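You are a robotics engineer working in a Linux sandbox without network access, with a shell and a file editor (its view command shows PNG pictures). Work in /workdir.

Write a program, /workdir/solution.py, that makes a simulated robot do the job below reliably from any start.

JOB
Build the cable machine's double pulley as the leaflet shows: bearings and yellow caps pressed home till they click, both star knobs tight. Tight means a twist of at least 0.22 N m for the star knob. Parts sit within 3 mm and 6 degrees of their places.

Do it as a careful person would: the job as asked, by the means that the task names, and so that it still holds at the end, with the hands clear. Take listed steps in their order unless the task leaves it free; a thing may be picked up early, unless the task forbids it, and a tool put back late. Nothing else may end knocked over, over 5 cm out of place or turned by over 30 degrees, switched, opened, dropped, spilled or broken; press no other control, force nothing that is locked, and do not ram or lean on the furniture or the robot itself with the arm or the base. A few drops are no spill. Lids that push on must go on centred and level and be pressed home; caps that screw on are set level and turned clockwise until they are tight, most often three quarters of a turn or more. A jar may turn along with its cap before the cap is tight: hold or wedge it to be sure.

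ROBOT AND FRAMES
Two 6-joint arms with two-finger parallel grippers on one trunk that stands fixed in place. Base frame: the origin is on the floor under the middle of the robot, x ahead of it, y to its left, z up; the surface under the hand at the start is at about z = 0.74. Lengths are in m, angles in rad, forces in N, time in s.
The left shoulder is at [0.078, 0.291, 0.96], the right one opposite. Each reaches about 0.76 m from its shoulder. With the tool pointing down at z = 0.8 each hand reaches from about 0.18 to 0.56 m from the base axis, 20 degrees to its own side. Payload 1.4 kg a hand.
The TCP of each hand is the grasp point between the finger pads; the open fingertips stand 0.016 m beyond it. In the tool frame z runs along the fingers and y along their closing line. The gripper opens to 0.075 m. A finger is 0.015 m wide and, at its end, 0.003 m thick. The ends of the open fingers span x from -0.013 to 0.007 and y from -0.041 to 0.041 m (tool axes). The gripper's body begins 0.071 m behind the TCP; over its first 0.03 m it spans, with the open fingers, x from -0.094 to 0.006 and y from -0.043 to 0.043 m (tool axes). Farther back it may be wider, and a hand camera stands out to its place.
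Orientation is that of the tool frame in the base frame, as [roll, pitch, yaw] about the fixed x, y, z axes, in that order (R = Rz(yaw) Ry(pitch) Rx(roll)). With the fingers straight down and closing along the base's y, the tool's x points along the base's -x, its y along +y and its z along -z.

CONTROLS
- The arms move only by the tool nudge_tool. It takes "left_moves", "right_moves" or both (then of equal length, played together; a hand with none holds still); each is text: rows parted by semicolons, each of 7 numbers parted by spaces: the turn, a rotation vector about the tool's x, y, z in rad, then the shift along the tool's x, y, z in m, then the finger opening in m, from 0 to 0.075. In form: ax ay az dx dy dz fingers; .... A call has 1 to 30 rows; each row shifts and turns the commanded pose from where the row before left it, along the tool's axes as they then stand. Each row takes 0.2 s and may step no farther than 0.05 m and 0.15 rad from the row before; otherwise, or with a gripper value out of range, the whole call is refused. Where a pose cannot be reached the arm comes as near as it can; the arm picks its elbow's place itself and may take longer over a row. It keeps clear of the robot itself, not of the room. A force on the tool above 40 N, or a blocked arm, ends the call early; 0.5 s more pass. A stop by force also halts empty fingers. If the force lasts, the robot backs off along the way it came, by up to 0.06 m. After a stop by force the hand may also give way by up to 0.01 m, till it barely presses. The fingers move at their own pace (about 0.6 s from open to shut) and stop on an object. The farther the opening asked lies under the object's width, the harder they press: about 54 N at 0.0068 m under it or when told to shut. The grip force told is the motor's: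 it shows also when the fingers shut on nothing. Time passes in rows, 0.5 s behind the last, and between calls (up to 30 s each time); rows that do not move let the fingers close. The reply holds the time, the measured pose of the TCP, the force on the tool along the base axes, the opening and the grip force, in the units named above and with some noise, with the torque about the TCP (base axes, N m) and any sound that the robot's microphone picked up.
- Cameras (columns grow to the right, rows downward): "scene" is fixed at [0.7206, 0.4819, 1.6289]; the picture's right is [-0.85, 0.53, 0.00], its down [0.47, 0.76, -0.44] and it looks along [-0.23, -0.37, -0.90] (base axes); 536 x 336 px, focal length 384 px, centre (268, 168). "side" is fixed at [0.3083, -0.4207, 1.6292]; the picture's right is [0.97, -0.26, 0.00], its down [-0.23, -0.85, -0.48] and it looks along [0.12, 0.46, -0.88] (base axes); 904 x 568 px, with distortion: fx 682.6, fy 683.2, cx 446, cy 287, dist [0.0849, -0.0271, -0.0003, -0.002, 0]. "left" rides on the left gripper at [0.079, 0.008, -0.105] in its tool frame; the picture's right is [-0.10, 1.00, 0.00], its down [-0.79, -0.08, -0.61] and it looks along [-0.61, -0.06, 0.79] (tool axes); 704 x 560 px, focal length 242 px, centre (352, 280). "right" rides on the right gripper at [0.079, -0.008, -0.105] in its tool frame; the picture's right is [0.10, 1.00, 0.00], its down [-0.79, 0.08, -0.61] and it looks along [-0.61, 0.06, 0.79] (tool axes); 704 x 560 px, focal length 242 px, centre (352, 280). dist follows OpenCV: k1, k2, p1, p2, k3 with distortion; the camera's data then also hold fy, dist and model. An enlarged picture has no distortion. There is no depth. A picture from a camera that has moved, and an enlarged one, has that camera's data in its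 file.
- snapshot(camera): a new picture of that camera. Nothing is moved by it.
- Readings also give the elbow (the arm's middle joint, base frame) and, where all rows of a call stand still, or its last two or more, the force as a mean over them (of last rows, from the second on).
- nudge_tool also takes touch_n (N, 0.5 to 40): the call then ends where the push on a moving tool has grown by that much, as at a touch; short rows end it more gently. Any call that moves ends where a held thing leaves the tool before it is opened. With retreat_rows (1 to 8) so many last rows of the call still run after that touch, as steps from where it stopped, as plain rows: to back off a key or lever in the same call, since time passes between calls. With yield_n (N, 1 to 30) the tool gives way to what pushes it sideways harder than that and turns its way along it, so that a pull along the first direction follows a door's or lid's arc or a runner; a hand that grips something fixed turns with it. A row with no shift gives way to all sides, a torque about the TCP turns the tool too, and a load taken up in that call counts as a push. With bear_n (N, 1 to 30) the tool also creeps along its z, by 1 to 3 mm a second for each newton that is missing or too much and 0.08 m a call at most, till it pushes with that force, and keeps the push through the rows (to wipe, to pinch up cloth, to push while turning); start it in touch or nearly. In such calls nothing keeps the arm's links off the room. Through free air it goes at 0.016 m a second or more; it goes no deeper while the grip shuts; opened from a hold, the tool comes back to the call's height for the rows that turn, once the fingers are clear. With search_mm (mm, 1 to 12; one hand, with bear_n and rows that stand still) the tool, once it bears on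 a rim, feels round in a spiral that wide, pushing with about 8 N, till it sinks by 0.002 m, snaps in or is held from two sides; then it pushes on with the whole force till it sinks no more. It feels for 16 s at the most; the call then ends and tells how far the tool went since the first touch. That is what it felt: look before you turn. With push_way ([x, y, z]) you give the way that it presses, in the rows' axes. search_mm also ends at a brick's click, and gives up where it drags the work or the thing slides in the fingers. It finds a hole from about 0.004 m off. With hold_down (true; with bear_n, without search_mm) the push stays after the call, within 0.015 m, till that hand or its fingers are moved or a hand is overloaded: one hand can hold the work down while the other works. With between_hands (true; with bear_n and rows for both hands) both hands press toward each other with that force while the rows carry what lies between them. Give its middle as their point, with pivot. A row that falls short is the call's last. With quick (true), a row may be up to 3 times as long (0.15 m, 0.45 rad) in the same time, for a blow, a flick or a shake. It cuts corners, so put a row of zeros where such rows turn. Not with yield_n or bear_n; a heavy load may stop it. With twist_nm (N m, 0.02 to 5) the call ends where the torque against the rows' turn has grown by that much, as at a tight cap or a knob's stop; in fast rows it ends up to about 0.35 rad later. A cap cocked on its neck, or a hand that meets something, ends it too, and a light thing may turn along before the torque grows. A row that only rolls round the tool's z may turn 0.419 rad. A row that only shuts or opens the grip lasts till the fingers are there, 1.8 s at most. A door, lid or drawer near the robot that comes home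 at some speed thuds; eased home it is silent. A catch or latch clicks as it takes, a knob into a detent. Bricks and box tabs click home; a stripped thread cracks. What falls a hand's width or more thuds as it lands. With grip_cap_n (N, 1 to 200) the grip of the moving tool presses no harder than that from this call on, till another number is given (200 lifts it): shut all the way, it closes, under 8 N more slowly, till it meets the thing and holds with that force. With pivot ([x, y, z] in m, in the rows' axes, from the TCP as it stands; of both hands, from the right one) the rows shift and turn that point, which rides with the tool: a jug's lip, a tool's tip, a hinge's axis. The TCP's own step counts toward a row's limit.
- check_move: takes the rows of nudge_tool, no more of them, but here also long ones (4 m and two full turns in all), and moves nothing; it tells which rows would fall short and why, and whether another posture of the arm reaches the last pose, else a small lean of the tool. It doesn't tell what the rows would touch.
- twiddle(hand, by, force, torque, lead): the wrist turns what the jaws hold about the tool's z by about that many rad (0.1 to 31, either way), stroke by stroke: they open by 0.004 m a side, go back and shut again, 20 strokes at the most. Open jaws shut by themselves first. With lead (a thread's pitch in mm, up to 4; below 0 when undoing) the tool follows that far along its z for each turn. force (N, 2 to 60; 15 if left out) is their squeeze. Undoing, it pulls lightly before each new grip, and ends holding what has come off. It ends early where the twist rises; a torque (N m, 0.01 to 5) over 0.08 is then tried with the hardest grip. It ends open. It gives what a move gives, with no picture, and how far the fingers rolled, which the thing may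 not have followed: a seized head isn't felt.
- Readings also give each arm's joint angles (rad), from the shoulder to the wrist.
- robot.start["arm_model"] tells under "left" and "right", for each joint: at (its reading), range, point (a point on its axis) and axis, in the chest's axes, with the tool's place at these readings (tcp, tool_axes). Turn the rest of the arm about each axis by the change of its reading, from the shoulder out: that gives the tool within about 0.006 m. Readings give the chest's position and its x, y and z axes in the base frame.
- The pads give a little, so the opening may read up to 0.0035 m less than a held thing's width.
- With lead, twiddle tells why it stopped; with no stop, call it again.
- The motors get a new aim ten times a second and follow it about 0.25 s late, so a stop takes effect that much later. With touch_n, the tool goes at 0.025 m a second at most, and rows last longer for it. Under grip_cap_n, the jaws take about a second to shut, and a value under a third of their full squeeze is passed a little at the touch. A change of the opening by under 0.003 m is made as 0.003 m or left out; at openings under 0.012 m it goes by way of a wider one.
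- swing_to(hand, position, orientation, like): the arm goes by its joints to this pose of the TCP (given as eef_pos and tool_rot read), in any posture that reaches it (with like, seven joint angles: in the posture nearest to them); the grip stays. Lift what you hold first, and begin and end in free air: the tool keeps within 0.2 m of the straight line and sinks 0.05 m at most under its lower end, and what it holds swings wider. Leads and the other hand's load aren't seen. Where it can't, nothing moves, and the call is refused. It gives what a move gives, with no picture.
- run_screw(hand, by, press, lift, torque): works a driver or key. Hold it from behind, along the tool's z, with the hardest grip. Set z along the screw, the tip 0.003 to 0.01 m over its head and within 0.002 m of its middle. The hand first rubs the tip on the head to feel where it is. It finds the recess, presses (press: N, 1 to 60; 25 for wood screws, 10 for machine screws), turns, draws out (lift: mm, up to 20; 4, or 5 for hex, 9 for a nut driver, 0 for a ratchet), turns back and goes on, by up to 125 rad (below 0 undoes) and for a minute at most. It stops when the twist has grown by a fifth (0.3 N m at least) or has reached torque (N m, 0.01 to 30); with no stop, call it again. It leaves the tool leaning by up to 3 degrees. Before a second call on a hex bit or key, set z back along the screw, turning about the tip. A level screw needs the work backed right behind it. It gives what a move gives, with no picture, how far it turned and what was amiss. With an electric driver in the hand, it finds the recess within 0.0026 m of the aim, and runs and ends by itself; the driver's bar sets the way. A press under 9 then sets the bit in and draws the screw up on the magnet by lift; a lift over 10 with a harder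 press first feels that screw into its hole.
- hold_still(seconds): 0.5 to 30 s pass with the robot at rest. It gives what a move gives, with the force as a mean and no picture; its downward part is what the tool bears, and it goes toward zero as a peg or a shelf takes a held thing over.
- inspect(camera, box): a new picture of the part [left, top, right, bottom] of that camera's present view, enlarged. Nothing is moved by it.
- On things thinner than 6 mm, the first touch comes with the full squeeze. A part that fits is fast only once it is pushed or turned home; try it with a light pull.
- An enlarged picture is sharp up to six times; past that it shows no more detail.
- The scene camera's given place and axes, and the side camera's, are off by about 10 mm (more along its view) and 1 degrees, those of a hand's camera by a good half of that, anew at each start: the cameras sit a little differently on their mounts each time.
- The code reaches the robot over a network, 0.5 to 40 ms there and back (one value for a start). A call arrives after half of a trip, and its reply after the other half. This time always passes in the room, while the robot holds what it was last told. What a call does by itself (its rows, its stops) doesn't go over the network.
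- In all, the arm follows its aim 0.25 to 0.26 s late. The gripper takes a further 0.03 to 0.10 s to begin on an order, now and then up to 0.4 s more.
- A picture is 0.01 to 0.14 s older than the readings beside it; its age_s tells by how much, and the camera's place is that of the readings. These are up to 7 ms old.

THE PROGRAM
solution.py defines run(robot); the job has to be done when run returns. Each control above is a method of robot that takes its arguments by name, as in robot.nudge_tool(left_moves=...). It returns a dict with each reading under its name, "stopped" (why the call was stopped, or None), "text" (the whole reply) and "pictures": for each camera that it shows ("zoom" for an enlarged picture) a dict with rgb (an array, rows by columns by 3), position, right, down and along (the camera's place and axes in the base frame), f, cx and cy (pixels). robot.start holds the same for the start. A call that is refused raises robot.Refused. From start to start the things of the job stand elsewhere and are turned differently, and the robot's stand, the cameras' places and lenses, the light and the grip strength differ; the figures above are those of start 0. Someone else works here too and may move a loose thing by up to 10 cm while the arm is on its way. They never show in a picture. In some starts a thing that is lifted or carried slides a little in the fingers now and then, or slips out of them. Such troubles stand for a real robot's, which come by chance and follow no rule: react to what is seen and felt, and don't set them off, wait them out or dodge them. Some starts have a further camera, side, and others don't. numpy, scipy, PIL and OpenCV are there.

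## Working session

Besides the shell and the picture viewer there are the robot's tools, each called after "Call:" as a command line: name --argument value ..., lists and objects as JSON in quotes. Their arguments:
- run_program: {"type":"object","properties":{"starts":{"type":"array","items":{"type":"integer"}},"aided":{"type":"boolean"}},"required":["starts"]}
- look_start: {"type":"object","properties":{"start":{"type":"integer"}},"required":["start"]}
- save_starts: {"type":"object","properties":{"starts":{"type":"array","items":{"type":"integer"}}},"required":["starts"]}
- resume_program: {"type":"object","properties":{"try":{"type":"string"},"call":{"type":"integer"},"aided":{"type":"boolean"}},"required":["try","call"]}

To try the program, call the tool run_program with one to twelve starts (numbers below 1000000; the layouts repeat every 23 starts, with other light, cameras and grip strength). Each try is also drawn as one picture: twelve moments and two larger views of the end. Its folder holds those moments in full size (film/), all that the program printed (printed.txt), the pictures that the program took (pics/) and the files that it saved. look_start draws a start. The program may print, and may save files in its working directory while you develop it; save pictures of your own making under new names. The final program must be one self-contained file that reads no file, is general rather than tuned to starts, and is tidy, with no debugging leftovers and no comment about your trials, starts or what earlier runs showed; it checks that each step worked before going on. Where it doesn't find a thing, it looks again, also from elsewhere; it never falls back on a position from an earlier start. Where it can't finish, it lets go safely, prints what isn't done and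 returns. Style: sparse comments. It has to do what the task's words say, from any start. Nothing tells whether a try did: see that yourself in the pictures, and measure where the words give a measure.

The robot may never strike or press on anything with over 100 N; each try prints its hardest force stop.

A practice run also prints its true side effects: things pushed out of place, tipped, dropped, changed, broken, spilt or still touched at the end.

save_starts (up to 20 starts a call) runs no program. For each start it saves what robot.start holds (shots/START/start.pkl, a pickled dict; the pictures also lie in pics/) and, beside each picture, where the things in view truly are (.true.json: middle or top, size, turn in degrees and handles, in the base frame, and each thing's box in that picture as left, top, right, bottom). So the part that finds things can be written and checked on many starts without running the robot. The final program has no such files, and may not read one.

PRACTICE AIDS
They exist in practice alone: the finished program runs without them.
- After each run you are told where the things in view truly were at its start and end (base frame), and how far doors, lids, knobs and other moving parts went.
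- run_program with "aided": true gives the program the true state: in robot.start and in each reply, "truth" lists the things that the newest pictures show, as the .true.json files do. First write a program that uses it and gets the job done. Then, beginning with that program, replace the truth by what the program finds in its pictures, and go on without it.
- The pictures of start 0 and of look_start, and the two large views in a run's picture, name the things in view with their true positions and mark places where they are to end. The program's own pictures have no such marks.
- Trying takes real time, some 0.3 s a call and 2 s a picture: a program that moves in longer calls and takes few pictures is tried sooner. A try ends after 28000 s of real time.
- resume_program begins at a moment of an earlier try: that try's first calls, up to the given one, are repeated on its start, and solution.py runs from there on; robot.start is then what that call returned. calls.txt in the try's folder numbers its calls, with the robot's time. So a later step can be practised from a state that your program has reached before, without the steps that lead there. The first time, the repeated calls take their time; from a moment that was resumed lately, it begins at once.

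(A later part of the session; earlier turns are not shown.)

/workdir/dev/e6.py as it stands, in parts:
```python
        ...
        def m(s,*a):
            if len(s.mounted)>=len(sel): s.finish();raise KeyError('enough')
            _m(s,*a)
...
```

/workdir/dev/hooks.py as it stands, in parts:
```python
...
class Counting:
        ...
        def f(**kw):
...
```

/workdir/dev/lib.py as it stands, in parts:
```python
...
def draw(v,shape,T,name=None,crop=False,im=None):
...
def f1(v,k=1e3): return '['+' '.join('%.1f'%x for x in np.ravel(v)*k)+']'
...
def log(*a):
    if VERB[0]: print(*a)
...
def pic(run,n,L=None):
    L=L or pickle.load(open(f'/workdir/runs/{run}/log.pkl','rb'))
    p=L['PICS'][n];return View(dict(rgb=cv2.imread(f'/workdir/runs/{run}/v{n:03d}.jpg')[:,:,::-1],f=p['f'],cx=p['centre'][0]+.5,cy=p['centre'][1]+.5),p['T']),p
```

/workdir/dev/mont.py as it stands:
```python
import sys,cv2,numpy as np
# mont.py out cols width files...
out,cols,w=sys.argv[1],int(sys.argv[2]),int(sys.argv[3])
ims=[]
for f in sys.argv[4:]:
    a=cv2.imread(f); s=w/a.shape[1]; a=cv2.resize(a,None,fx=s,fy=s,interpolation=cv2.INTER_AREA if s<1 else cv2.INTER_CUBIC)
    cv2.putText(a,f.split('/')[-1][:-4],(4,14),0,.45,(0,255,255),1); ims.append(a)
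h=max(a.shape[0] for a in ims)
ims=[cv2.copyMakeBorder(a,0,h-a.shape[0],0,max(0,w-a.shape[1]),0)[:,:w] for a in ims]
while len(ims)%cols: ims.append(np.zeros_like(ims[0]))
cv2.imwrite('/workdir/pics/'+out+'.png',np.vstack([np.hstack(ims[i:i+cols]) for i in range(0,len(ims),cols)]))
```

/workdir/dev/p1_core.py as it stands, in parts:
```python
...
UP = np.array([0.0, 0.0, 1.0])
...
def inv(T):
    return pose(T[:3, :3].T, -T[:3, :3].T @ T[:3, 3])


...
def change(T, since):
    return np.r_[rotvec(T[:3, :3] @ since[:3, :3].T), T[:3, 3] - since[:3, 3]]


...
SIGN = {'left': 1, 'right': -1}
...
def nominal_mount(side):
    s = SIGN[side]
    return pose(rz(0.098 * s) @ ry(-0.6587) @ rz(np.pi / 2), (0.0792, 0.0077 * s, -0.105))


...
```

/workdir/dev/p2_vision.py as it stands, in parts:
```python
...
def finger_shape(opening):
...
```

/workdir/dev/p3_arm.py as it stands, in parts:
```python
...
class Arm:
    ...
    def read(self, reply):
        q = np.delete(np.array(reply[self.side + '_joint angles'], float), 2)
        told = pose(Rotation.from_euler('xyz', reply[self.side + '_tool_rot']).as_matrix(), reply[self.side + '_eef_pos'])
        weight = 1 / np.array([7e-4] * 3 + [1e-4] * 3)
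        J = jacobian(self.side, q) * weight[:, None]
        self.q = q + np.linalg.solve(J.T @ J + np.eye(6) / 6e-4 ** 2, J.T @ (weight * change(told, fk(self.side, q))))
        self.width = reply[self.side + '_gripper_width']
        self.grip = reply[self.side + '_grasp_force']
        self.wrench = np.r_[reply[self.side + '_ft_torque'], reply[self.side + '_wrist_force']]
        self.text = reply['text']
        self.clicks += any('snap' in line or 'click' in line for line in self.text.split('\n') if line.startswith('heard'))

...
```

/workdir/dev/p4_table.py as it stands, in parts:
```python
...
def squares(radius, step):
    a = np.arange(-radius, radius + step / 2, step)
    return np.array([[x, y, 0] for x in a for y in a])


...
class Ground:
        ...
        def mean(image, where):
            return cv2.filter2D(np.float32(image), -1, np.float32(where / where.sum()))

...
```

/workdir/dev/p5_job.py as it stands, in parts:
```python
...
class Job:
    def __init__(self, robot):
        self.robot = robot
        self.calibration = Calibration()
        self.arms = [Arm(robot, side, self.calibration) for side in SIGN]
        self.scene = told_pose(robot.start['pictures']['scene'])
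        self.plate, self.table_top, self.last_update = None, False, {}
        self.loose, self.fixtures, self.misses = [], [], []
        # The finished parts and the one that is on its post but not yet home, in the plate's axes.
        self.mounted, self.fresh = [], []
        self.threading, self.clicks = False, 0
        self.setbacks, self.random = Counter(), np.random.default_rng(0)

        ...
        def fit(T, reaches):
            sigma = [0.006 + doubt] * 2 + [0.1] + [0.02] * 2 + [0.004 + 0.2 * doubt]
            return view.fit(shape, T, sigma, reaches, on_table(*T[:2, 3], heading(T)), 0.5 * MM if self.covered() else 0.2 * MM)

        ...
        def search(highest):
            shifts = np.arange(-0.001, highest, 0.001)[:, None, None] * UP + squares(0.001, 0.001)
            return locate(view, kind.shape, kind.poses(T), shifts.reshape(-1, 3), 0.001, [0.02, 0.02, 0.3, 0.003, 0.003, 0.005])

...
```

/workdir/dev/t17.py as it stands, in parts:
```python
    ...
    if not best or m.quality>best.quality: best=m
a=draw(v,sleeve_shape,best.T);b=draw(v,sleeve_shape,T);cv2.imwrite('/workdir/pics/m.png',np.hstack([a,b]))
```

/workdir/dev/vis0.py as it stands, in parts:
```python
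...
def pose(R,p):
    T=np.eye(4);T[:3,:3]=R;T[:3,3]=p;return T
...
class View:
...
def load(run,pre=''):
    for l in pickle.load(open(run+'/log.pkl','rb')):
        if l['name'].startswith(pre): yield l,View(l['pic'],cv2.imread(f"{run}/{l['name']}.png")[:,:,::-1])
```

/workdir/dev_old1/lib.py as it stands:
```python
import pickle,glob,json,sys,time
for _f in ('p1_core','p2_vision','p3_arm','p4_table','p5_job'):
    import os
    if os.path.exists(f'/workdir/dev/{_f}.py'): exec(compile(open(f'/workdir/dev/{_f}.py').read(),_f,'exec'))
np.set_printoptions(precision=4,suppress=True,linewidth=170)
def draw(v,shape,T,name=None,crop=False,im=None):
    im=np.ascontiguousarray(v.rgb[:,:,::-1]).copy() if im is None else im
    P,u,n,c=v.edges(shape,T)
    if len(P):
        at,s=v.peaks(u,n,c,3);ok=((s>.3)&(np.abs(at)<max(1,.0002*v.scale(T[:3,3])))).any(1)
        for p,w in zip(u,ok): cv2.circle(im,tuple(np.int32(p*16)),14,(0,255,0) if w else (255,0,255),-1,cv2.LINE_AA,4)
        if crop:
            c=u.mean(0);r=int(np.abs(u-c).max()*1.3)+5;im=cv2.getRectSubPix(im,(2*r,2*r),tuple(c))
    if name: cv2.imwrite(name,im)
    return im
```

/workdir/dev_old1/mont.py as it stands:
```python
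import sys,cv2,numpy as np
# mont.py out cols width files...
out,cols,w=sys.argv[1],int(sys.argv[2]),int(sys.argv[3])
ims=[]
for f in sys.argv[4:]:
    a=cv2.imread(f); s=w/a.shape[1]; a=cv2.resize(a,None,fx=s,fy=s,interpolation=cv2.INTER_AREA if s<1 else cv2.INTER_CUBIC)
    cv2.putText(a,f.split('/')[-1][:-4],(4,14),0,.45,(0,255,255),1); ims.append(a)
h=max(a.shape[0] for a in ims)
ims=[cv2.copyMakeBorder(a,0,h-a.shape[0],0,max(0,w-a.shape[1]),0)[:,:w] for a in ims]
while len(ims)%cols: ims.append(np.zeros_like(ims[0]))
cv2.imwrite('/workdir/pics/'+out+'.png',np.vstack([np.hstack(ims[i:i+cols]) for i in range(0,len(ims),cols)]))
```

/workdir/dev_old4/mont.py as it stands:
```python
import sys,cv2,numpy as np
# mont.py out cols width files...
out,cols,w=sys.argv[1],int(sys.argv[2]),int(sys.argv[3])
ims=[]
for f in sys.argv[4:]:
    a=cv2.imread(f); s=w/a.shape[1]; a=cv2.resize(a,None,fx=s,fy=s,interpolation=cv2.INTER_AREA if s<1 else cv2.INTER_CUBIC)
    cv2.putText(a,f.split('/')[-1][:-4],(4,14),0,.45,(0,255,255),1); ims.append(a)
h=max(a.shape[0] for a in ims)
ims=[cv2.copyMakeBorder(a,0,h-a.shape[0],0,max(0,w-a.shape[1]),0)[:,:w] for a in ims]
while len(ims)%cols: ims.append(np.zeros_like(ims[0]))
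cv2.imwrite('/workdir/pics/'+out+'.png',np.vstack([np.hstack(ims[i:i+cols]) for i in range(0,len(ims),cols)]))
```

```bash
cd /workdir; for s in 67 60 50 53 41 40; do echo "== $s"; grep "FAILED\|CRASH\|blocked\|   ! [^h]\|thud" runs/025_start$s/out.txt | cut -c1-200 | head -14; done; head -40 runs/025_start67/out.txt | cut -c1-160
```

```text
== 67
21/4 FAILED the left fingers are not seen ['survey', 'find_plate', 'calibrate', 'see_fingers']
40/8 FAILED the left fingers are not seen ['survey', 'find_plate', 'calibrate', 'see_fingers']
59/12 FAILED the left fingers are not seen ['survey', 'find_plate', 'calibrate', 'see_fingers']
78/16 FAILED the left fingers are not seen ['survey', 'find_plate', 'calibrate', 'see_fingers']
97/20 FAILED the left fingers are not seen ['survey', 'find_plate', 'calibrate', 'see_fingers']
116/24 FAILED the left fingers are not seen ['survey', 'find_plate', 'calibrate', 'see_fingers']
135/28 FAILED the left fingers are not seen ['survey', 'find_plate', 'calibrate', 'see_fingers']
154/32 FAILED the left fingers are not seen ['survey', 'find_plate', 'calibrate', 'see_fingers']
== 60
94/22 FAILED the axle plate is not seen ['mount', 'thread', 'see_plate']
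331/69 FAILED the bearing is not where it was ['mount', 'fetch', 'bring', 'carry', 'pick', 'measure', 'see_thing']
487/97 FAILED the spacer is not where it was ['mount', 'fetch', 'pick', 'measure', 'see_thing']
548/107 FAILED the axle plate is not seen ['mount', 'thread', 'see_plate']
641/125 FAILED the axle plate is not seen ['mount', 'thread', 'see_plate']
667/128 FAILED the axle plate is not seen ['mount', 'see_mounted', 'see_plate']
702/133 FAILED the axle plate is not seen ['mount', 'see_mounted', 'see_plate']
743/138 FAILED the sleeve is not between the fingers ['mount', 'push_down', 'grip']
786/144 FAILED the axle plate is not seen ['mount', 'see_mounted', 'see_plate']
812/148 FAILED the axle plate is not seen ['mount', 'see_mounted', 'see_plate']
849/153 FAILED the axle plate is not seen ['mount', 'see_mounted', 'see_plate']
902/162 FAILED the sleeve is not seen in the hand ['mount', 'thread', 'see_load']
957/170 FAILED the sleeve is not seen in the hand ['mount', 'thread', 'see_load']
1058/185 FAILED the axle plate is not seen ['mount', 'thread', 'see_plate']
== 50
== 53
176/39 FAILED there is no way to move the sheave ['mount', 'fetch', 'bring', 'carry']
228/46 FAILED no sheave can be fetched ['mount', 'fetch']
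278/53 FAILED no sheave can be fetched ['mount', 'fetch']
328/60 FAILED no sheave can be fetched ['mount', 'fetch']
378/67 FAILED no sheave can be fetched ['mount', 'fetch']
428/74 FAILED no sheave can be fetched ['mount', 'fetch']
481/82 FAILED there is no way to move the sheave ['mount', 'fetch', 'bring', 'carry']
533/89 FAILED no sheave can be fetched ['mount', 'fetch']
== 41
196/44 FAILED the bearing is not where it was ['mount', 'fetch', 'pick', 'measure', 'see_thing']
487/95 FAILED the sleeve is not where it was ['mount', 'fetch', 'pick', 'measure', 'see_thing']
513/99 FAILED the sleeve is not where it was ['mount', 'fetch', 'pick', 'measure', 'see_thing']
939/149 FAILED the right arm does not reach ['mount', 'screw', 'twist', 'need']
1308/180 FAILED the cap is not where it was ['mount', 'fetch', 'pick', 'measure', 'see_thing']
1409/196 FAILED the cap is not where it was ['mount', 'fetch', 'pick', 'measure', 'see_thing']
== 40
150/31    ! stopped in row 5 (left hand): the held thing left the tool; the commanded pose is now the measured one
150/31 FAILED stopped in row 5 (left hand): the held thing left the tool; the commanded pose is now the measured one ['mount', 'thread', 'lift', 'follow', '_logged', 'play']
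369/78 FAILED the spacer is not where it was ['mount', 'fetch', 'bring', 'carry', 'pick', 'measure', 'see_thing']
425/85 FAILED no spacer can be fetched ['mount', 'fetch']
445/90 FAILED the spacer is not where it was ['mount', 'fetch', 'bring', 'carry', 'pick', 'measure', 'see_thing']
501/97 FAILED no spacer can be fetched ['mount', 'fetch']
521/102 FAILED the spacer is not where it was ['mount', 'fetch', 'bring', 'carry', 'pick', 'measure', 'see_thing']
577/109 FAILED no spacer can be fetched ['mount', 'fetch']
597/114 FAILED the spacer is not where it was ['mount', 'fetch', 'bring', 'carry', 'pick', 'measure', 'see_thing']
653/121 FAILED no spacer can be fetched ['mount', 'fetch']
13/1    slab [585.6 78.0] r 0.73 q 0.25 n 115
13/1    slab [479.2 54.9] r 0.60 q 0.75 n 345
13/1    slab [637.5 701.6] r 0.30 q 0.25 n 105
13/1    slab [521.5 21.6] r 0.26 q 0.16 n 74
21/4 FAILED the left fingers are not seen ['survey', 'find_plate', 'calibrate', 'see_fingers']
32/5    slab [585.4 78.0] r 0.71 q 0.26 n 117
32/5    slab [479.2 54.9] r 0.63 q 0.76 n 346
32/5    slab [633.9 700.6] r 0.30 q 0.26 n 102
32/5    slab [521.6 21.3] r 0.26 q 0.17 n 75
40/8 FAILED the left fingers are not seen ['survey', 'find_plate', 'calibrate', 'see_fingers']
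51/9    slab [585.5 78.0] r 0.71 q 0.25 n 115
51/9    slab [479.2 54.9] r 0.63 q 0.76 n 350
51/9    slab [640.8 696.2] r 0.30 q 0.24 n 101
51/9    slab [521.5 21.3] r 0.26 q 0.16 n 72
59/12 FAILED the left fingers are not seen ['survey', 'find_plate', 'calibrate', 'see_fingers']
70/13    slab [585.5 78.0] r 0.71 q 0.26 n 117
70/13    slab [479.2 54.9] r 0.63 q 0.75 n 342
70/13    slab [633.8 700.2] r 0.30 q 0.23 n 93
70/13    slab [521.6 21.2] r 0.26 q 0.17 n 78
78/16 FAILED the left fingers are not seen ['survey', 'find_plate', 'calibrate', 'see_fingers']
89/17    slab [585.3 78.0] r 0.70 q 0.25 n 116
89/17    slab [479.2 54.9] r 0.63 q 0.76 n 347
89/17    slab [634.0 700.5] r 0.30 q 0.21 n 85
89/17    slab [521.6 21.2] r 0.26 q 0.17 n 77
97/20 FAILED the left fingers are not seen ['survey', 'find_plate', 'calibrate', 'see_fingers']
108/21    slab [585.4 78.0] r 0.71 q 0.25 n 116
108/21    slab [479.2 54.9] r 0.63 q 0.74 n 341
108/21    slab [633.9 700.2] r 0.30 q 0.25 n 99
108/21    slab [521.5 21.3] r 0.26 q 0.17 n 76
116/24 FAILED the left fingers are not seen ['survey', 'find_plate', 'calibrate', 'see_fingers']
127/25    slab [585.4 78.0] r 0.70 q 0.26 n 117
127/25    slab [479.2 54.9] r 0.63 q 0.75 n 342
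127/25    slab [633.8 700.5] r 0.30 q 0.23 n 93
127/25    slab [521.5 21.4] r 0.26 q 0.17 n 77
135/28 FAILED the left fingers are not seen ['survey', 'find_plate', 'calibrate', 'see_fingers']
146/29    slab [585.3 78.0] r 0.71 q 0.25 n 114
146/29    slab [479.2 54.9] r 0.63 q 0.75 n 342
146/29    slab [640.7 696.4] r 0.30 q 0.25 n 106
146/29    slab [521.6 21.1] r 0.26 q 0.17 n 76
154/32 FAILED the left fingers are not seen ['survey', 'find_plate', 'calibrate', 'see_fingers']
```

```bash
cd /workdir/dev; cat > t18.py <<'E'
from lib import *
run='025_start67';L=pickle.load(open(f'/workdir/runs/{run}/log.pkl','rb'));ims=[]
for n in(1,2,3):
    v,p=pic(run,n,L);f=p['fits'][0];v.T=f['cam'];print(f['quality'],f['count'],f1(f['T0'][:3,3]),f1(change(f['T'],pose())))
    w=[e['w'] for e in L['LOG'] if e['side']==p['side'] and e['call']<=p['call']][-1];print(w)
    ims.append(draw(v,finger_shape(w),f['T']))
cv2.imwrite('/workdir/pics/m.png',np.hstack(ims[:2]))
E
python3 t18.py
```

```text
0.13157894736842105 15 [3.7 -2.7 -12.5] [-0.5 0.3 0.4 -0.2 -2.8 -0.4]
0.0749
0.4298245614035088 49 [-0.6 -5.1 -8.4] [2.9 0.8 -3.3 -0.8 -5.8 -8.1]
0.0749
0.16666666666666666 19 [3.5 -0.7 -12.5] [0.4 0.9 0.1 0.4 -0.9 -0.7]
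0.0749
```

View /workdir/pics/m.png

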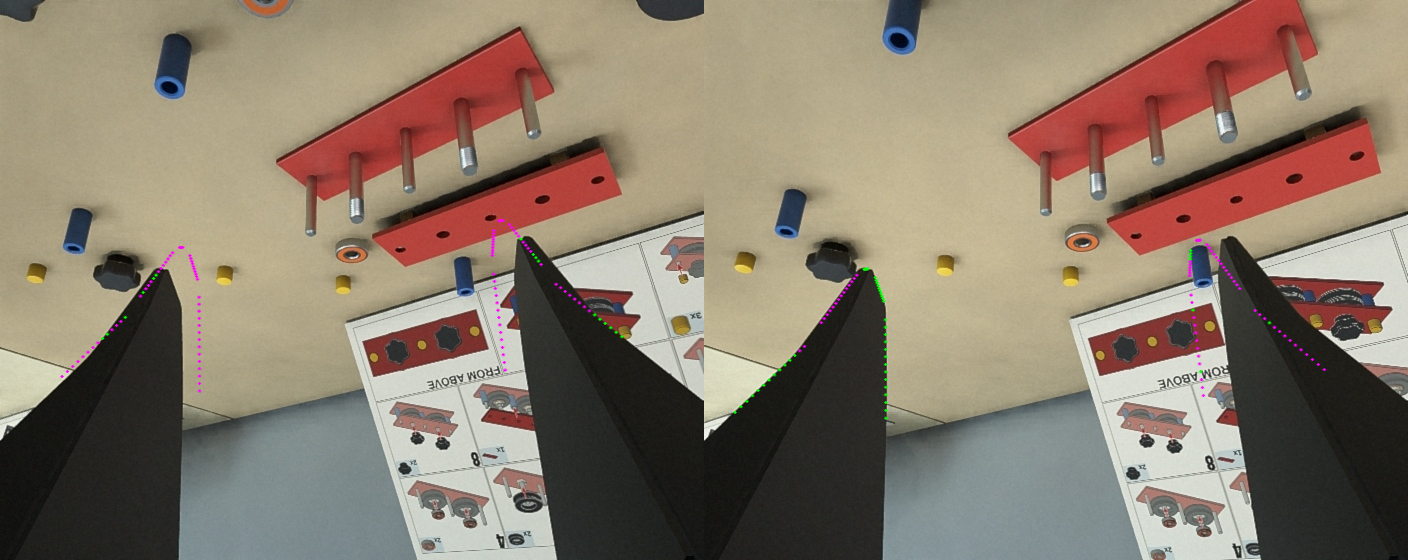

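Call:
save_starts --starts '[67,60,53,40,41,50,100,101,102,103,104,105,106,107,108,109,110,111,112,113]'

```text
shots/67: start.pkl, pics/000_scene.true.json, pics/000_right.true.json, pics/000_left.true.json, pics/000_side.true.json
shots/60: start.pkl, pics/000_scene.true.json, pics/000_right.true.json, pics/000_left.true.json, pics/000_side.true.json
shots/53: start.pkl, pics/000_scene.true.json, pics/000_right.true.json, pics/000_left.true.json, pics/000_side.true.json
shots/40: start.pkl, pics/000_scene.true.json, pics/000_right.true.json, pics/000_left.true.json, pics/000_side.true.json
shots/41: start.pkl, pics/000_scene.true.json, pics/000_right.true.json, pics/000_left.true.json, pics/000_side.true.json
shots/50: start.pkl, pics/000_scene.true.json, pics/000_right.true.json, pics/000_left.true.json, pics/000_side.true.json
shots/100: start.pkl, pics/000_scene.true.json, pics/000_right.true.json, pics/000_left.true.json, pics/000_side.true.json
shots/101: start.pkl, pics/000_scene.true.json, pics/000_right.true.json, pics/000_left.true.json, pics/000_side.true.json
shots/102: start.pkl, pics/000_scene.true.json, pics/000_right.true.json, pics/000_left.true.json, pics/000_side.true.json
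shots/103: start.pkl, pics/000_scene.true.json, pics/000_right.true.json, pics/000_left.true.json, pics/000_side.true.json
shots/104: start.pkl, pics/000_scene.true.json, pics/000_right.true.json, pics/000_left.true.json, pics/000_side.true.json
shots/105: start.pkl, pics/000_scene.true.json, pics/000_right.true.json, pics/000_left.true.json, pics/000_side.true.json
shots/106: start.pkl, pics/000_scene.true.json, pics/000_right.true.json, pics/000_left.true.json, pics/000_side.true.json
shots/107: start.pkl, pics/000_scene.true.json, pics/000_right.true.json, pics/000_left.true.json, pics/000_side.true.json
shots/108: start.pkl, pics/000_scene.true.json, pics/000_right.true.json, pics/000_left.true.json, pics/000_side.true.json
shots/109: start.pkl, pics/000_scene.true.json, pics/000_right.true.json, pics/000_left.true.json, pics/000_side.true.json
shots/110: start.pkl, pics/000_scene.true.json, pics/000_right.true.json, pics/000_left.true.json, pics/000_side.true.json
shots/111: start.pkl, pics/000_scene.true.json, pics/000_right.true.json, pics/000_left.true.json, pics/000_side.true.json
shots/112: start.pkl, pics/000_scene.true.json, pics/000_right.true.json, pics/000_left.true.json, pics/000_side.true.json
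shots/113: start.pkl, pics/000_scene.true.json, pics/000_right.true.json, pics/000_left.true.json, pics/000_side.true.json
```

```bash
cd /workdir/dev; cat > t19.py <<'E'
from lib import *
R=[]
for f in sorted(glob.glob('/workdir/shots/*/start.pkl'),key=lambda f:int(f.split('/')[3])):
    s=pickle.load(open(f,'rb'));line=f.split('/')[3]
    for side in SIGN:
        v=View(s['pictures'][side],nominal_mount(side));shape=finger_shape(s[side+'_gripper_width'])
        shifts=np.vstack([squares(.021,.0015)+d*UP for d in np.arange(-.03,.031,.003)])@v.T[:3,:3].T
        T=pose(p=shifts[v.search(shape,pose(),shifts,.0015).argmax()])
        m=v.fit(shape,T,[.01]*3+[.006]*3,[.004,.002,.001,.0005]);e=change(inv(v.T)@inv(m.T)@v.T,pose());R.append(e)
        line+=' | %s q%.2f f%.0f %s'%(side[0],m.quality,v.f,f1(e[3:]))
    print(line)
print(f1(np.mean(R,0)),f1(np.std(R,0)),f1(np.abs(R).max(0)))
E
python3 t19.py
```

```text
0 | l q0.97 f242 [-2.8 -3.0 5.3] | r q1.00 f242 [-4.0 -1.2 0.7]
1 | l q1.00 f242 [5.0 -2.7 -2.1] | r q1.00 f242 [3.7 -1.2 7.0]
2 | l q0.92 f242 [-1.5 -3.1 -1.5] | r q1.00 f242 [3.8 2.3 -0.6]
3 | l q0.99 f242 [0.1 2.6 1.4] | r q0.94 f242 [2.2 -9.6 -8.1]
4 | l q1.00 f242 [6.1 -2.6 -6.3] | r q0.99 f242 [5.2 -4.1 9.2]
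5 | l q1.00 f242 [3.3 -0.5 0.2] | r q0.86 f242 [-2.1 -2.0 -0.3]
6 | l q1.00 f242 [-3.5 -2.3 3.2] | r q0.96 f242 [0.4 -2.7 -7.1]
7 | l q0.96 f242 [2.2 -5.5 11.3] | r q0.96 f242 [-4.3 -1.0 -9.8]
8 | l q0.86 f242 [-0.9 -5.5 0.1] | r q1.00 f242 [-4.2 3.2 8.2]
9 | l q1.00 f242 [-3.2 -0.4 7.7] | r q0.90 f242 [-1.2 0.1 5.5]
10 | l q1.00 f242 [5.1 0.0 1.2] | r q1.00 f242 [2.2 -4.1 -8.9]
11 | l q0.98 f242 [-4.3 3.9 11.7] | r q1.00 f242 [-7.5 3.3 6.1]
12 | l q1.00 f242 [1.6 -1.8 -4.3] | r q1.00 f242 [-2.2 -2.7 -2.4]
13 | l q0.98 f242 [-1.7 1.0 -12.1] | r q0.99 f242 [1.4 -3.8 -6.4]
14 | l q1.00 f242 [3.5 0.3 3.5] | r q0.96 f242 [-0.7 1.3 6.5]
15 | l q0.99 f242 [-2.0 -2.3 3.8] | r q1.00 f242 [-0.2 3.8 -1.1]
16 | l q1.00 f242 [3.0 1.5 -4.0] | r q0.95 f242 [3.8 -2.8 15.8]
17 | l q0.98 f242 [-0.0 -1.9 6.4] | r q0.98 f242 [3.2 -1.5 -3.2]
18 | l q0.97 f242 [-1.4 3.2 -0.7] | r q1.00 f242 [1.7 -3.7 10.5]
19 | l q0.95 f242 [6.7 2.6 -8.4] | r q0.94 f242 [-4.5 -0.7 0.0]
20 | l q0.96 f242 [-1.5 -1.5 -4.5] | r q0.99 f242 [1.1 4.3 5.5]
21 | l q1.00 f242 [2.5 0.1 12.5] | r q0.97 f242 [6.6 -4.3 -4.9]
22 | l q0.96 f242 [0.2 -7.2 3.1] | r q1.00 f242 [-0.8 3.0 2.4]
37 | l q1.00 f242 [-0.1 -4.1 -3.3] | r q1.00 f242 [-5.7 -2.3 0.3]
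40 | l q0.98 f242 [-0.9 -0.6 -0.5] | r q1.00 f242 [-1.8 0.2 2.9]
41 | l q0.96 f242 [-1.4 2.2 -5.7] | r q1.00 f242 [1.9 -6.7 -11.5]
44 | l q1.00 f242 [1.0 -1.3 -4.2] | r q1.00 f242 [-2.8 -0.5 3.3]
50 | l q1.00 f242 [3.1 -4.8 2.3] | r q1.00 f242 [3.6 -3.3 1.0]
53 | l q0.97 f242 [-2.3 1.7 -11.5] | r q0.83 f242 [-9.7 0.9 3.9]
60 | l q0.99 f242 [0.2 0.1 -1.9] | r q1.00 f242 [-2.8 2.6 -8.4]
67 | l q0.94 f242 [1.9 -6.9 17.8] | r q0.98 f242 [-2.3 1.5 -4.8]
100 | l q0.96 f242 [-1.2 -5.2 1.2] | r q1.00 f242 [1.0 -2.5 0.3]
101 | l q0.83 f242 [3.9 -3.0 8.8] | r q1.00 f242 [-2.7 -6.3 2.8]
102 | l q1.00 f242 [-2.1 -4.3 -0.4] | r q0.98 f242 [5.7 1.5 7.2]
103 | l q1.00 f242 [3.1 0.7 4.0] | r q0.97 f242 [-5.8 4.3 6.1]
104 | l q1.00 f242 [5.4 -5.8 -8.2] | r q1.00 f242 [4.1 0.5 -4.4]
105 | l q0.95 f242 [-3.2 1.6 -1.0] | r q1.00 f242 [-8.1 -5.7 -4.6]
106 | l q0.96 f242 [-5.0 -5.4 -5.3] | r q1.00 f242 [3.4 -4.3 -0.8]
107 | l q0.99 f242 [-2.9 0.5 3.6] | r q0.96 f242 [-1.8 0.5 -5.2]
108 | l q0.96 f242 [2.4 -0.5 5.9] | r q0.98 f242 [-2.2 2.1 5.2]
109 | l q0.97 f242 [8.1 2.2 -0.0] | r q0.98 f242 [4.1 -4.5 -9.5]
110 | l q0.98 f242 [1.8 -0.9 0.9] | r q1.00 f242 [-7.2 -3.4 -3.7]
111 | l q0.91 f242 [-1.4 4.3 2.3] | r q1.00 f242 [0.6 -3.0 9.2]
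112 | l q0.95 f242 [1.5 1.5 -7.9] | r q1.00 f242 [0.5 2.7 2.1]
113 | l q0.93 f242 [-0.4 -0.6 -6.9] | r q1.00 f242 [-1.4 2.2 -3.8]
[0.9 0.3 0.9 0.0 -1.1 0.3] [1.4 1.4 4.1 3.6 3.1 6.3] [4.4 3.4 9.0 9.7 9.6 17.8]
```

```bash
cd /workdir; grep -v "slab\|cand\|SURVEY\|sunk\|felt\|press\|short\| at \[\|grip w\|dipped\|aligned\|heard" runs/025_start60/out.txt | cut -c1-130 | awk -F/ '$1<=200 || ($1>=320 && $1<=335)|| ($1>=480 && $1<=550) || ($1>=630 && $1<=670)'
```

```text
17/3 plate left q 0.87 n 319 [42.1 60.2 14.5 -44.3 -2.5 -10.5]
20/4 plate left q 0.83 n 361 [-12.6 2.9 -1.8 -0.4 -2.9 -0.4]
23/5 plate left q 0.84 n 386 [1.7 -3.7 2.7 1.1 0.8 -0.5]
26/6 plate left q 0.89 n 348 [0.3 2.7 -0.4 -0.2 -0.5 0.9]
26/6    leaflet [3.1 -19.6 1544.8 54.9 -78.6 -13.3] q 1.00 n 115
32/7 stations 688 [np.float64(3.37), np.float64(3.53), np.float64(3.58), np.float64(3.58), np.float64(3.58)] now 9.732981906391288
32/7 PICK axle plate left yaw -28 tilt 20 [338.3 57.8 740.5]
35/8 plate left q 0.87 n 287 [0.2 0.6 -0.9 -0.3 -0.2 0.0]
37/9 plate left q 0.88 n 261 [-0.3 -0.3 0.7 0.3 -0.1 0.1]
45/9 PUT axle plate [290.0 0.0 740.0] -1.8325957145940461
49/9 down [285.2 2.2 741.0] w 7.4
53/10 plate left q 0.89 n 280 [-2.1 -1.4 2.0 0.5 -0.2 0.9]
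53/10 CHECKPOINT 0 sim 87 real 97 cpu 19
53/10 PICK spacer right yaw 45 tilt 20 [466.2 24.7 740.0]
60/12 plate right q 0.49 n 170 [-4.9 19.0 -47.5 -14.0 -37.4 -20.4]
63/13 plate right q 0.49 n 221 [-28.9 13.7 -14.7 9.8 9.1 12.3]
66/14 plate right q 0.36 n 165 [20.3 -2.2 -13.1 -2.0 -4.0 4.6]
69/15 plate right q 0.43 n 178 [41.4 -10.9 8.3 -3.6 -2.4 0.0]
72/16 plate right q 0.37 n 119 [46.5 -16.5 1.1 -16.0 -21.9 9.1]
75/17 plate right q 0.25 n 97 [36.6 -15.2 -26.0 -11.3 -3.7 1.6]
78/18 plate right q 0.47 n 216 [33.1 3.4 5.8 -4.3 -1.2 3.2]
81/19 thing spacer q 0.71 n 69 [-0.0 0.7 -0.0 -6.3 -11.8 -9.3] [459.9 12.9 730.7]
83/20 thing spacer q 0.99 n 97 [-29.1 104.7 0.4 3.7 1.4 0.5] [463.6 14.3 731.2]
92/21 load spacer q 0.83 n 65 [-4.2 6.5 3.2 -1.4 0.5 0.4] w 17.6
92/21 THREAD spacer -0.041 cost 0.79 yaw 164 [2.1 0.5 19.8] [-435.5 -68.1 -897.6]
94/22 plate right q 0.32 n 74 [1.6 -35.2 3.2 1.8 -0.2 3.0]
94/22 FAILED the axle plate is not seen ['mount', 'thread', 'see_plate']
94/22 PUT spacer [365.0 0.0 740.0] 0.18455585916784228
97/22 down [360.9 -4.9 735.0] w 17.6
114/24 plate left q 0.85 n 382 [-5.3 1.2 30.7 2.6 -2.1 -0.3]
120/25 CHECKPOINT 0 sim 204 real 217 cpu 50
123/26 plate left q 0.88 n 358 [4.7 -2.0 0.2 -1.0 0.1 0.4]
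123/26 mounted spacer q 0.07 n 4 [-0.2 -0.5 -3.3] [-0.7 0.2 1000.0]
123/26 PICK spacer left yaw -30 tilt 20 [360.9 -4.9 740.0]
126/27 thing spacer q 0.98 n 95 [-0.4 -0.4 -0.0 -2.7 15.9 1.1] [358.1 11.0 741.1]
128/28 thing spacer q 0.94 n 92 [0.9 1.5 21.5 0.5 -0.0 -0.2] [358.7 11.0 740.9]
135/29 load spacer q 0.78 n 62 [0.9 5.9 -0.2 -0.0 -0.0 0.7] w 17.5
135/29 THREAD spacer -0.041 cost 0.37 yaw 8 [3.2 -0.0 17.6] [-348.8 1.5 -937.2]
137/30 plate left q 0.88 n 301 [-0.6 -0.3 0.6 0.3 0.3 -0.1]
138/31 load spacer q 0.88 n 70 [1.4 -0.6 -0.5 0.3 0.1 -0.5] w 17.5
138/31 post q 0.85 n 51 [0.2 -0.0 0.0]
140/32 plate left q 0.93 n 273 [0.7 0.2 2.3 0.2 0.2 -0.3]
152/33 plate left q 0.92 n 264 [-0.5 -1.4 -2.8 -0.6 -0.9 0.4]
165/34 plate left q 0.88 n 351 [1.2 0.8 8.6 0.2 1.2 0.1]
165/34 mounted spacer q 0.85 n 46 [0.1 0.3 1.1] [-1.3 0.5 1000.0]
165/34 CHECKPOINT 1 sim 269 real 280 cpu 51
165/34 PICK spacer left yaw 0 tilt 20 [507.0 292.4 740.0]
168/35 thing spacer q 0.95 n 93 [0.5 -0.4 -0.1 -9.1 8.9 0.6] [497.9 301.3 740.6]
170/36 thing spacer q 0.97 n 94 [2.0 0.7 1.8 -0.1 -0.2 -0.1] [497.8 301.1 740.5]
177/37 load spacer q 0.71 n 56 [-6.0 9.2 2.0 -0.2 0.0 0.4] w 17.8
177/37 THREAD spacer 0.041 cost 0.27 yaw 0 [2.9 0.0 17.6] [-353.0 -4.1 -935.6]
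179/38 plate left q 0.83 n 180 [-2.3 1.9 1.1 -0.0 -0.7 0.3]
180/39 load spacer q 0.89 n 70 [-2.3 -1.5 1.0 0.1 0.0 -0.2] w 17.8
180/39 post q 0.82 n 49 [0.1 0.0 0.0]
182/40 plate left q 0.95 n 181 [-0.7 -1.0 0.4 -0.0 0.1 -0.2]
192/41 plate left q 0.94 n 187 [-0.6 -0.4 -2.3 -0.9 -0.7 0.1]
326/67 plate left q 0.79 n 267 [-0.1 2.1 -2.7 -0.5 0.0 0.0]
326/67 mounted bearing q 0.67 n 61 [0.1 0.1 0.2] [1.3 1.2 1000.0]
326/67 CHECKPOINT 5 sim 510 real 535 cpu 56
326/67 PICK bearing left yaw -15 tilt 36 [647.0 179.7 740.0]
329/68 thing bearing q 0.97 n 128 [2.5 -1.3 0.2 -5.5 14.3 -0.4] [641.5 194.0 739.6]
331/69 thing bearing q 0.07 n 8 [-0.0 -0.1 -0.2 6.9 10.3 12.7] [648.4 204.3 752.3]
331/69 FAILED the bearing is not where it was ['mount', 'fetch', 'bring', 'carry', 'pick', 'measure', 'see_thing']
482/95 PICK spacer right yaw 50 tilt 24 [436.3 97.5 740.0]
485/96 thing spacer q 0.70 n 69 [0.0 0.8 0.2 -4.8 -2.7 -11.0] [431.5 94.8 729.0]
487/97 thing spacer q 0.49 n 48 [-3.7 31.9 -0.2 13.7 14.1 -9.4] [445.1 108.8 719.5]
487/97 FAILED the spacer is not where it was ['mount', 'fetch', 'pick', 'measure', 'see_thing']
503/99 plate left q 0.78 n 317 [-4.3 0.2 30.7 -0.4 -0.5 0.4]
527/102 CHECKPOINT 7 sim 842 real 850 cpu 85
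527/102 PICK spacer right yaw 45 tilt 24 [434.2 125.6 740.0]
530/103 thing spacer q 0.69 n 68 [-0.4 0.4 -86.2 -3.3 -32.6 -6.9] [430.8 93.0 733.1]
532/104 thing spacer q 0.98 n 96 [-39.9 98.5 -0.0 5.9 3.1 -3.0] [436.8 96.1 730.0]
534/105 thing spacer q 1.00 n 97 [0.0 0.6 -31.0 -0.9 1.0 0.4] [435.8 97.1 730.4]
546/106 load spacer q 0.85 n 69 [-4.3 6.5 5.3 -1.4 0.4 0.7] w 17.8
546/106 THREAD spacer 0.041 cost 0.22 yaw 180 [3.9 0.4 18.9] [-504.5 -50.6 -861.9]
548/107 plate right q 0.27 n 65 [4.1 -0.7 -94.6 2.1 -4.5 0.5]
548/107 FAILED the axle plate is not seen ['mount', 'thread', 'see_plate']
548/107 PUT spacer [365.0 -25.0 740.0] 0.5351545859366342
631/122 thing sleeve q 0.98 n 111 [-3.7 3.3 -26.0 4.3 -0.7 -1.4] [505.6 -302.0 728.1]
633/123 thing sleeve q 0.98 n 110 [-0.8 3.1 26.8 1.1 -0.2 -0.6] [506.7 -302.2 727.4]
639/124 load sleeve q 0.60 n 50 [1.2 149.1 -16.3 -1.7 0.9 1.7] w 14.6
639/124 THREAD sleeve -0.081 cost 0.86 yaw 172 [9.1 0.8 40.0] [-561.8 -26.0 -826.9]
641/125 plate right q 0.14 n 23 [0.7 1.6 75.2 6.7 -2.8 -1.4]
641/125 FAILED the axle plate is not seen ['mount', 'thread', 'see_plate']
641/125 PUT sleeve [290.0 150.0 740.0] 1.1921408984688233
644/125 down [288.2 147.1 734.9] w 14.6
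662/127 plate left q 0.78 n 317 [-3.2 1.1 31.5 0.4 0.6 0.2]
662/127 CHECKPOINT 8 sim 1054 real 1045 cpu 110
667/128 plate right q 0.30 n 37 [2.6 -1.5 -253.8 -21.9 -21.0 -1.0]
667/128 FAILED the axle plate is not seen ['mount', 'see_mounted', 'see_plate']
```

```bash
cd /workdir; grep "sheave\|SURVEY\|FAILED\|leaflet" runs/025_start53/out.txt | cut -c1-130 | head -40; echo; grep "PICK\|thing\|FAILED" runs/025_start40/out.txt | cut -c1-130 | awk -F/ '$1>=355 && $1<=450'; echo;  grep -B3 "FAILED.*not where" runs/025_start41/out.txt | cut -c1-130
```

```text
13/1    cand sheave [725.8 342.1] r 0.87 q 0.83 n 128
13/1    cand sheave [431.3 312.3] r 0.80 q 0.85 n 134
13/1 SURVEY 0 {'cover plate': 1, 'cap': 1}
32/7 SURVEY 1 {'cover plate': 1}
53/13    leaflet [-3.5 -0.8 -1569.1 54.3 -6.0 -14.1] q 0.60 n 37
53/13 SURVEY 2 {}
144/31 PICK sheave left yaw 0 tilt 20 [431.3 312.3 740.0]
147/32 thing sheave q 0.82 n 126 [1.1 0.6 95.3 13.1 -23.6 -3.0] [444.4 288.8 737.0]
149/33 thing sheave q 0.80 n 121 [2.6 0.2 -1.9 2.5 -1.7 -1.5] [446.9 287.1 735.5]
158/34 load sheave q 0.75 n 105 [-4.7 2.7 1.4 -0.1 -0.2 -0.1] w 57.0
158/34 THREAD sheave -0.041 cost 0.24 yaw 0 [5.6 -0.2 19.0] [-356.1 -3.3 -934.4]
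161/36 load sheave q 0.87 n 122 [-1.2 -1.8 0.4 0.0 0.0 -0.1] w 57.0
173/38 mounted sheave q 0.62 n 77 [-0.0 0.1 -0.2] [0.2 1.9 1000.0]
176/39 thing sheave q 0.82 n 119 [3.2 0.3 -0.1 23.9 -22.9 -1.4] [749.8 319.2 738.6]
176/39 FAILED there is no way to move the sheave ['mount', 'fetch', 'bring', 'carry']
190/41 SURVEY 0 {'sheave': 1, 'cap': 1}
196/42 SURVEY 1 {'sheave': 1, 'cap': 1}
204/43 SURVEY 2 {'sheave': 1, 'cap': 1}
212/44    cand sheave [653.3 190.2] r 0.20 q 0.42 n 11
212/44 SURVEY 3 {'sheave': 1, 'cap': 1}
220/45 SURVEY 4 {'sheave': 1, 'cap': 1}
228/46 SURVEY 5 {'sheave': 1, 'cap': 1}
228/46    cand sheave [653.3 190.2] r 0.20 q 0.42 n 11
228/46 SURVEY faint {'sheave': 1}
228/46 FAILED no sheave can be fetched ['mount', 'fetch']
240/48 SURVEY 0 {'sheave': 1, 'cap': 1}
246/49 SURVEY 1 {'sheave': 1, 'cap': 1}
254/50 SURVEY 2 {'sheave': 1, 'cap': 1}
262/51 SURVEY 3 {'sheave': 1, 'cap': 1}
270/52 SURVEY 4 {'sheave': 1, 'cap': 1}
278/53 SURVEY 5 {'sheave': 1, 'cap': 1}
278/53 SURVEY faint {'sheave': 1}
278/53 FAILED no sheave can be fetched ['mount', 'fetch']
290/55 SURVEY 0 {'sheave': 1, 'cap': 1}
296/56 SURVEY 1 {'sheave': 1, 'cap': 1}
304/57 SURVEY 2 {'sheave': 1}
312/58 SURVEY 3 {'sheave': 1}
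320/59 SURVEY 4 {'sheave': 1}
328/60 SURVEY 5 {'sheave': 1}
328/60 SURVEY faint {'sheave': 1}

364/76 thing spacer q 0.96 n 94 [-0.3 -1.2 -0.3 -4.5 -3.0 4.5] [685.7 49.6 744.5]
364/76 PICK spacer left yaw 0 tilt 48 [685.7 49.6 744.5]
367/77 thing spacer q 0.86 n 84 [-1.3 -0.8 -3.2 -0.3 2.0 -2.9] [685.5 51.6 741.6]
369/78 thing spacer q 0.18 n 17 [16.9 17.0 -0.4 -5.6 -6.1 12.4] [679.8 45.5 754.0]
369/78 FAILED the spacer is not where it was ['mount', 'fetch', 'bring', 'carry', 'pick', 'measure', 'see_thing']
425/85 FAILED no spacer can be fetched ['mount', 'fetch']
440/88 thing spacer q 0.96 n 94 [0.0 -0.5 -0.0 -8.4 0.6 -0.1] [685.9 52.8 739.9]
440/88 PICK spacer left yaw -15 tilt 43 [685.9 52.8 739.9]
443/89 thing spacer q 0.94 n 92 [-0.1 0.1 -0.0 -0.9 -2.0 -0.4] [685.0 50.8 739.5]
445/90 thing spacer q 0.38 n 36 [-21.8 26.8 -0.5 -5.2 9.0 4.2] [679.8 59.8 743.7]
445/90 FAILED the spacer is not where it was ['mount', 'fetch', 'bring', 'carry', 'pick', 'measure', 'see_thing']

190/42 plate right q 0.67 n 269 [8.1 1.7 4.0 -0.7 1.4 0.2]
193/43 plate right q 0.58 n 235 [-7.3 -5.3 -6.6 1.2 -0.2 0.1]
196/44 thing bearing q 0.10 n 13 [0.0 -0.0 -0.0 7.6 33.8 -5.1] [528.0 -216.3 734.9]
196/44 FAILED the bearing is not where it was ['mount', 'fetch', 'pick', 'measure', 'see_thing']
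--
484/94 CHECKPOINT 9 sim 767 real 795 cpu 54
484/94 PICK sleeve right yaw 0 tilt 20 [413.8 -284.1 740.0]
487/95 thing sleeve q 0.19 n 21 [0.0 0.1 -0.1 48.7 9.2 -9.3] [462.5 -274.9 730.7]
487/95 FAILED the sleeve is not where it was ['mount', 'fetch', 'pick', 'measure', 'see_thing']
--
510/98 CHECKPOINT 9 sim 806 real 835 cpu 68
510/98 PICK sleeve right yaw 15 tilt 24 [411.4 -201.6 740.0]
513/99 thing sleeve q 0.19 n 21 [-29.7 26.3 -0.1 -3.4 33.7 4.1] [408.0 -167.9 744.1]
513/99 FAILED the sleeve is not where it was ['mount', 'fetch', 'pick', 'measure', 'see_thing']
--
1303/179 CHECKPOINT 14 sim 2225 real 3576 cpu 154
1303/179 PICK cap right yaw -15 tilt 16 [539.8 -427.3 740.0]
1308/180 thing cap q 0.00 n 0 [0.0 0.0 0.0 12.0 24.0 0.0] [551.8 -403.3 740.0]
1308/180 FAILED the cap is not where it was ['mount', 'fetch', 'pick', 'measure', 'see_thing']
--
1406/195 CHECKPOINT 15 sim 2374 real 3726 cpu 172
1406/195 PICK cap right yaw 45 tilt 20 [440.5 74.2 740.0]
1409/196 thing cap q 0.00 n 0 [0.0 0.0 0.0 29.0 25.0 0.0] [469.5 99.2 740.0]
1409/196 FAILED the cap is not where it was ['mount', 'fetch', 'pick', 'measure', 'see_thing']
```

```bash
cd /workdir/dev; python3 sh.py 025_start40 4 400 76 77r 88 89r; cp ../pics/m.png /tmp/a.png; python3 sh.py 025_start60 4 400 67 68r 11 12; cp ../pics/m.png /tmp/b.png; python3 sh.py 025_start41 4 400 43r 94r 179r 195r; python3 -c "
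import cv2,numpy as np
cv2.imwrite('/workdir/pics/m.png',np.vstack([cv2.imread(f) for f in('/tmp/a.png','/tmp/b.png','/workdir/pics/m.png')]))"; python3 mont.py m2 2 800 ../runs/025_start53/v000.jpg ../runs/025_start41/v000.jpg
```

```text
(no output)
```

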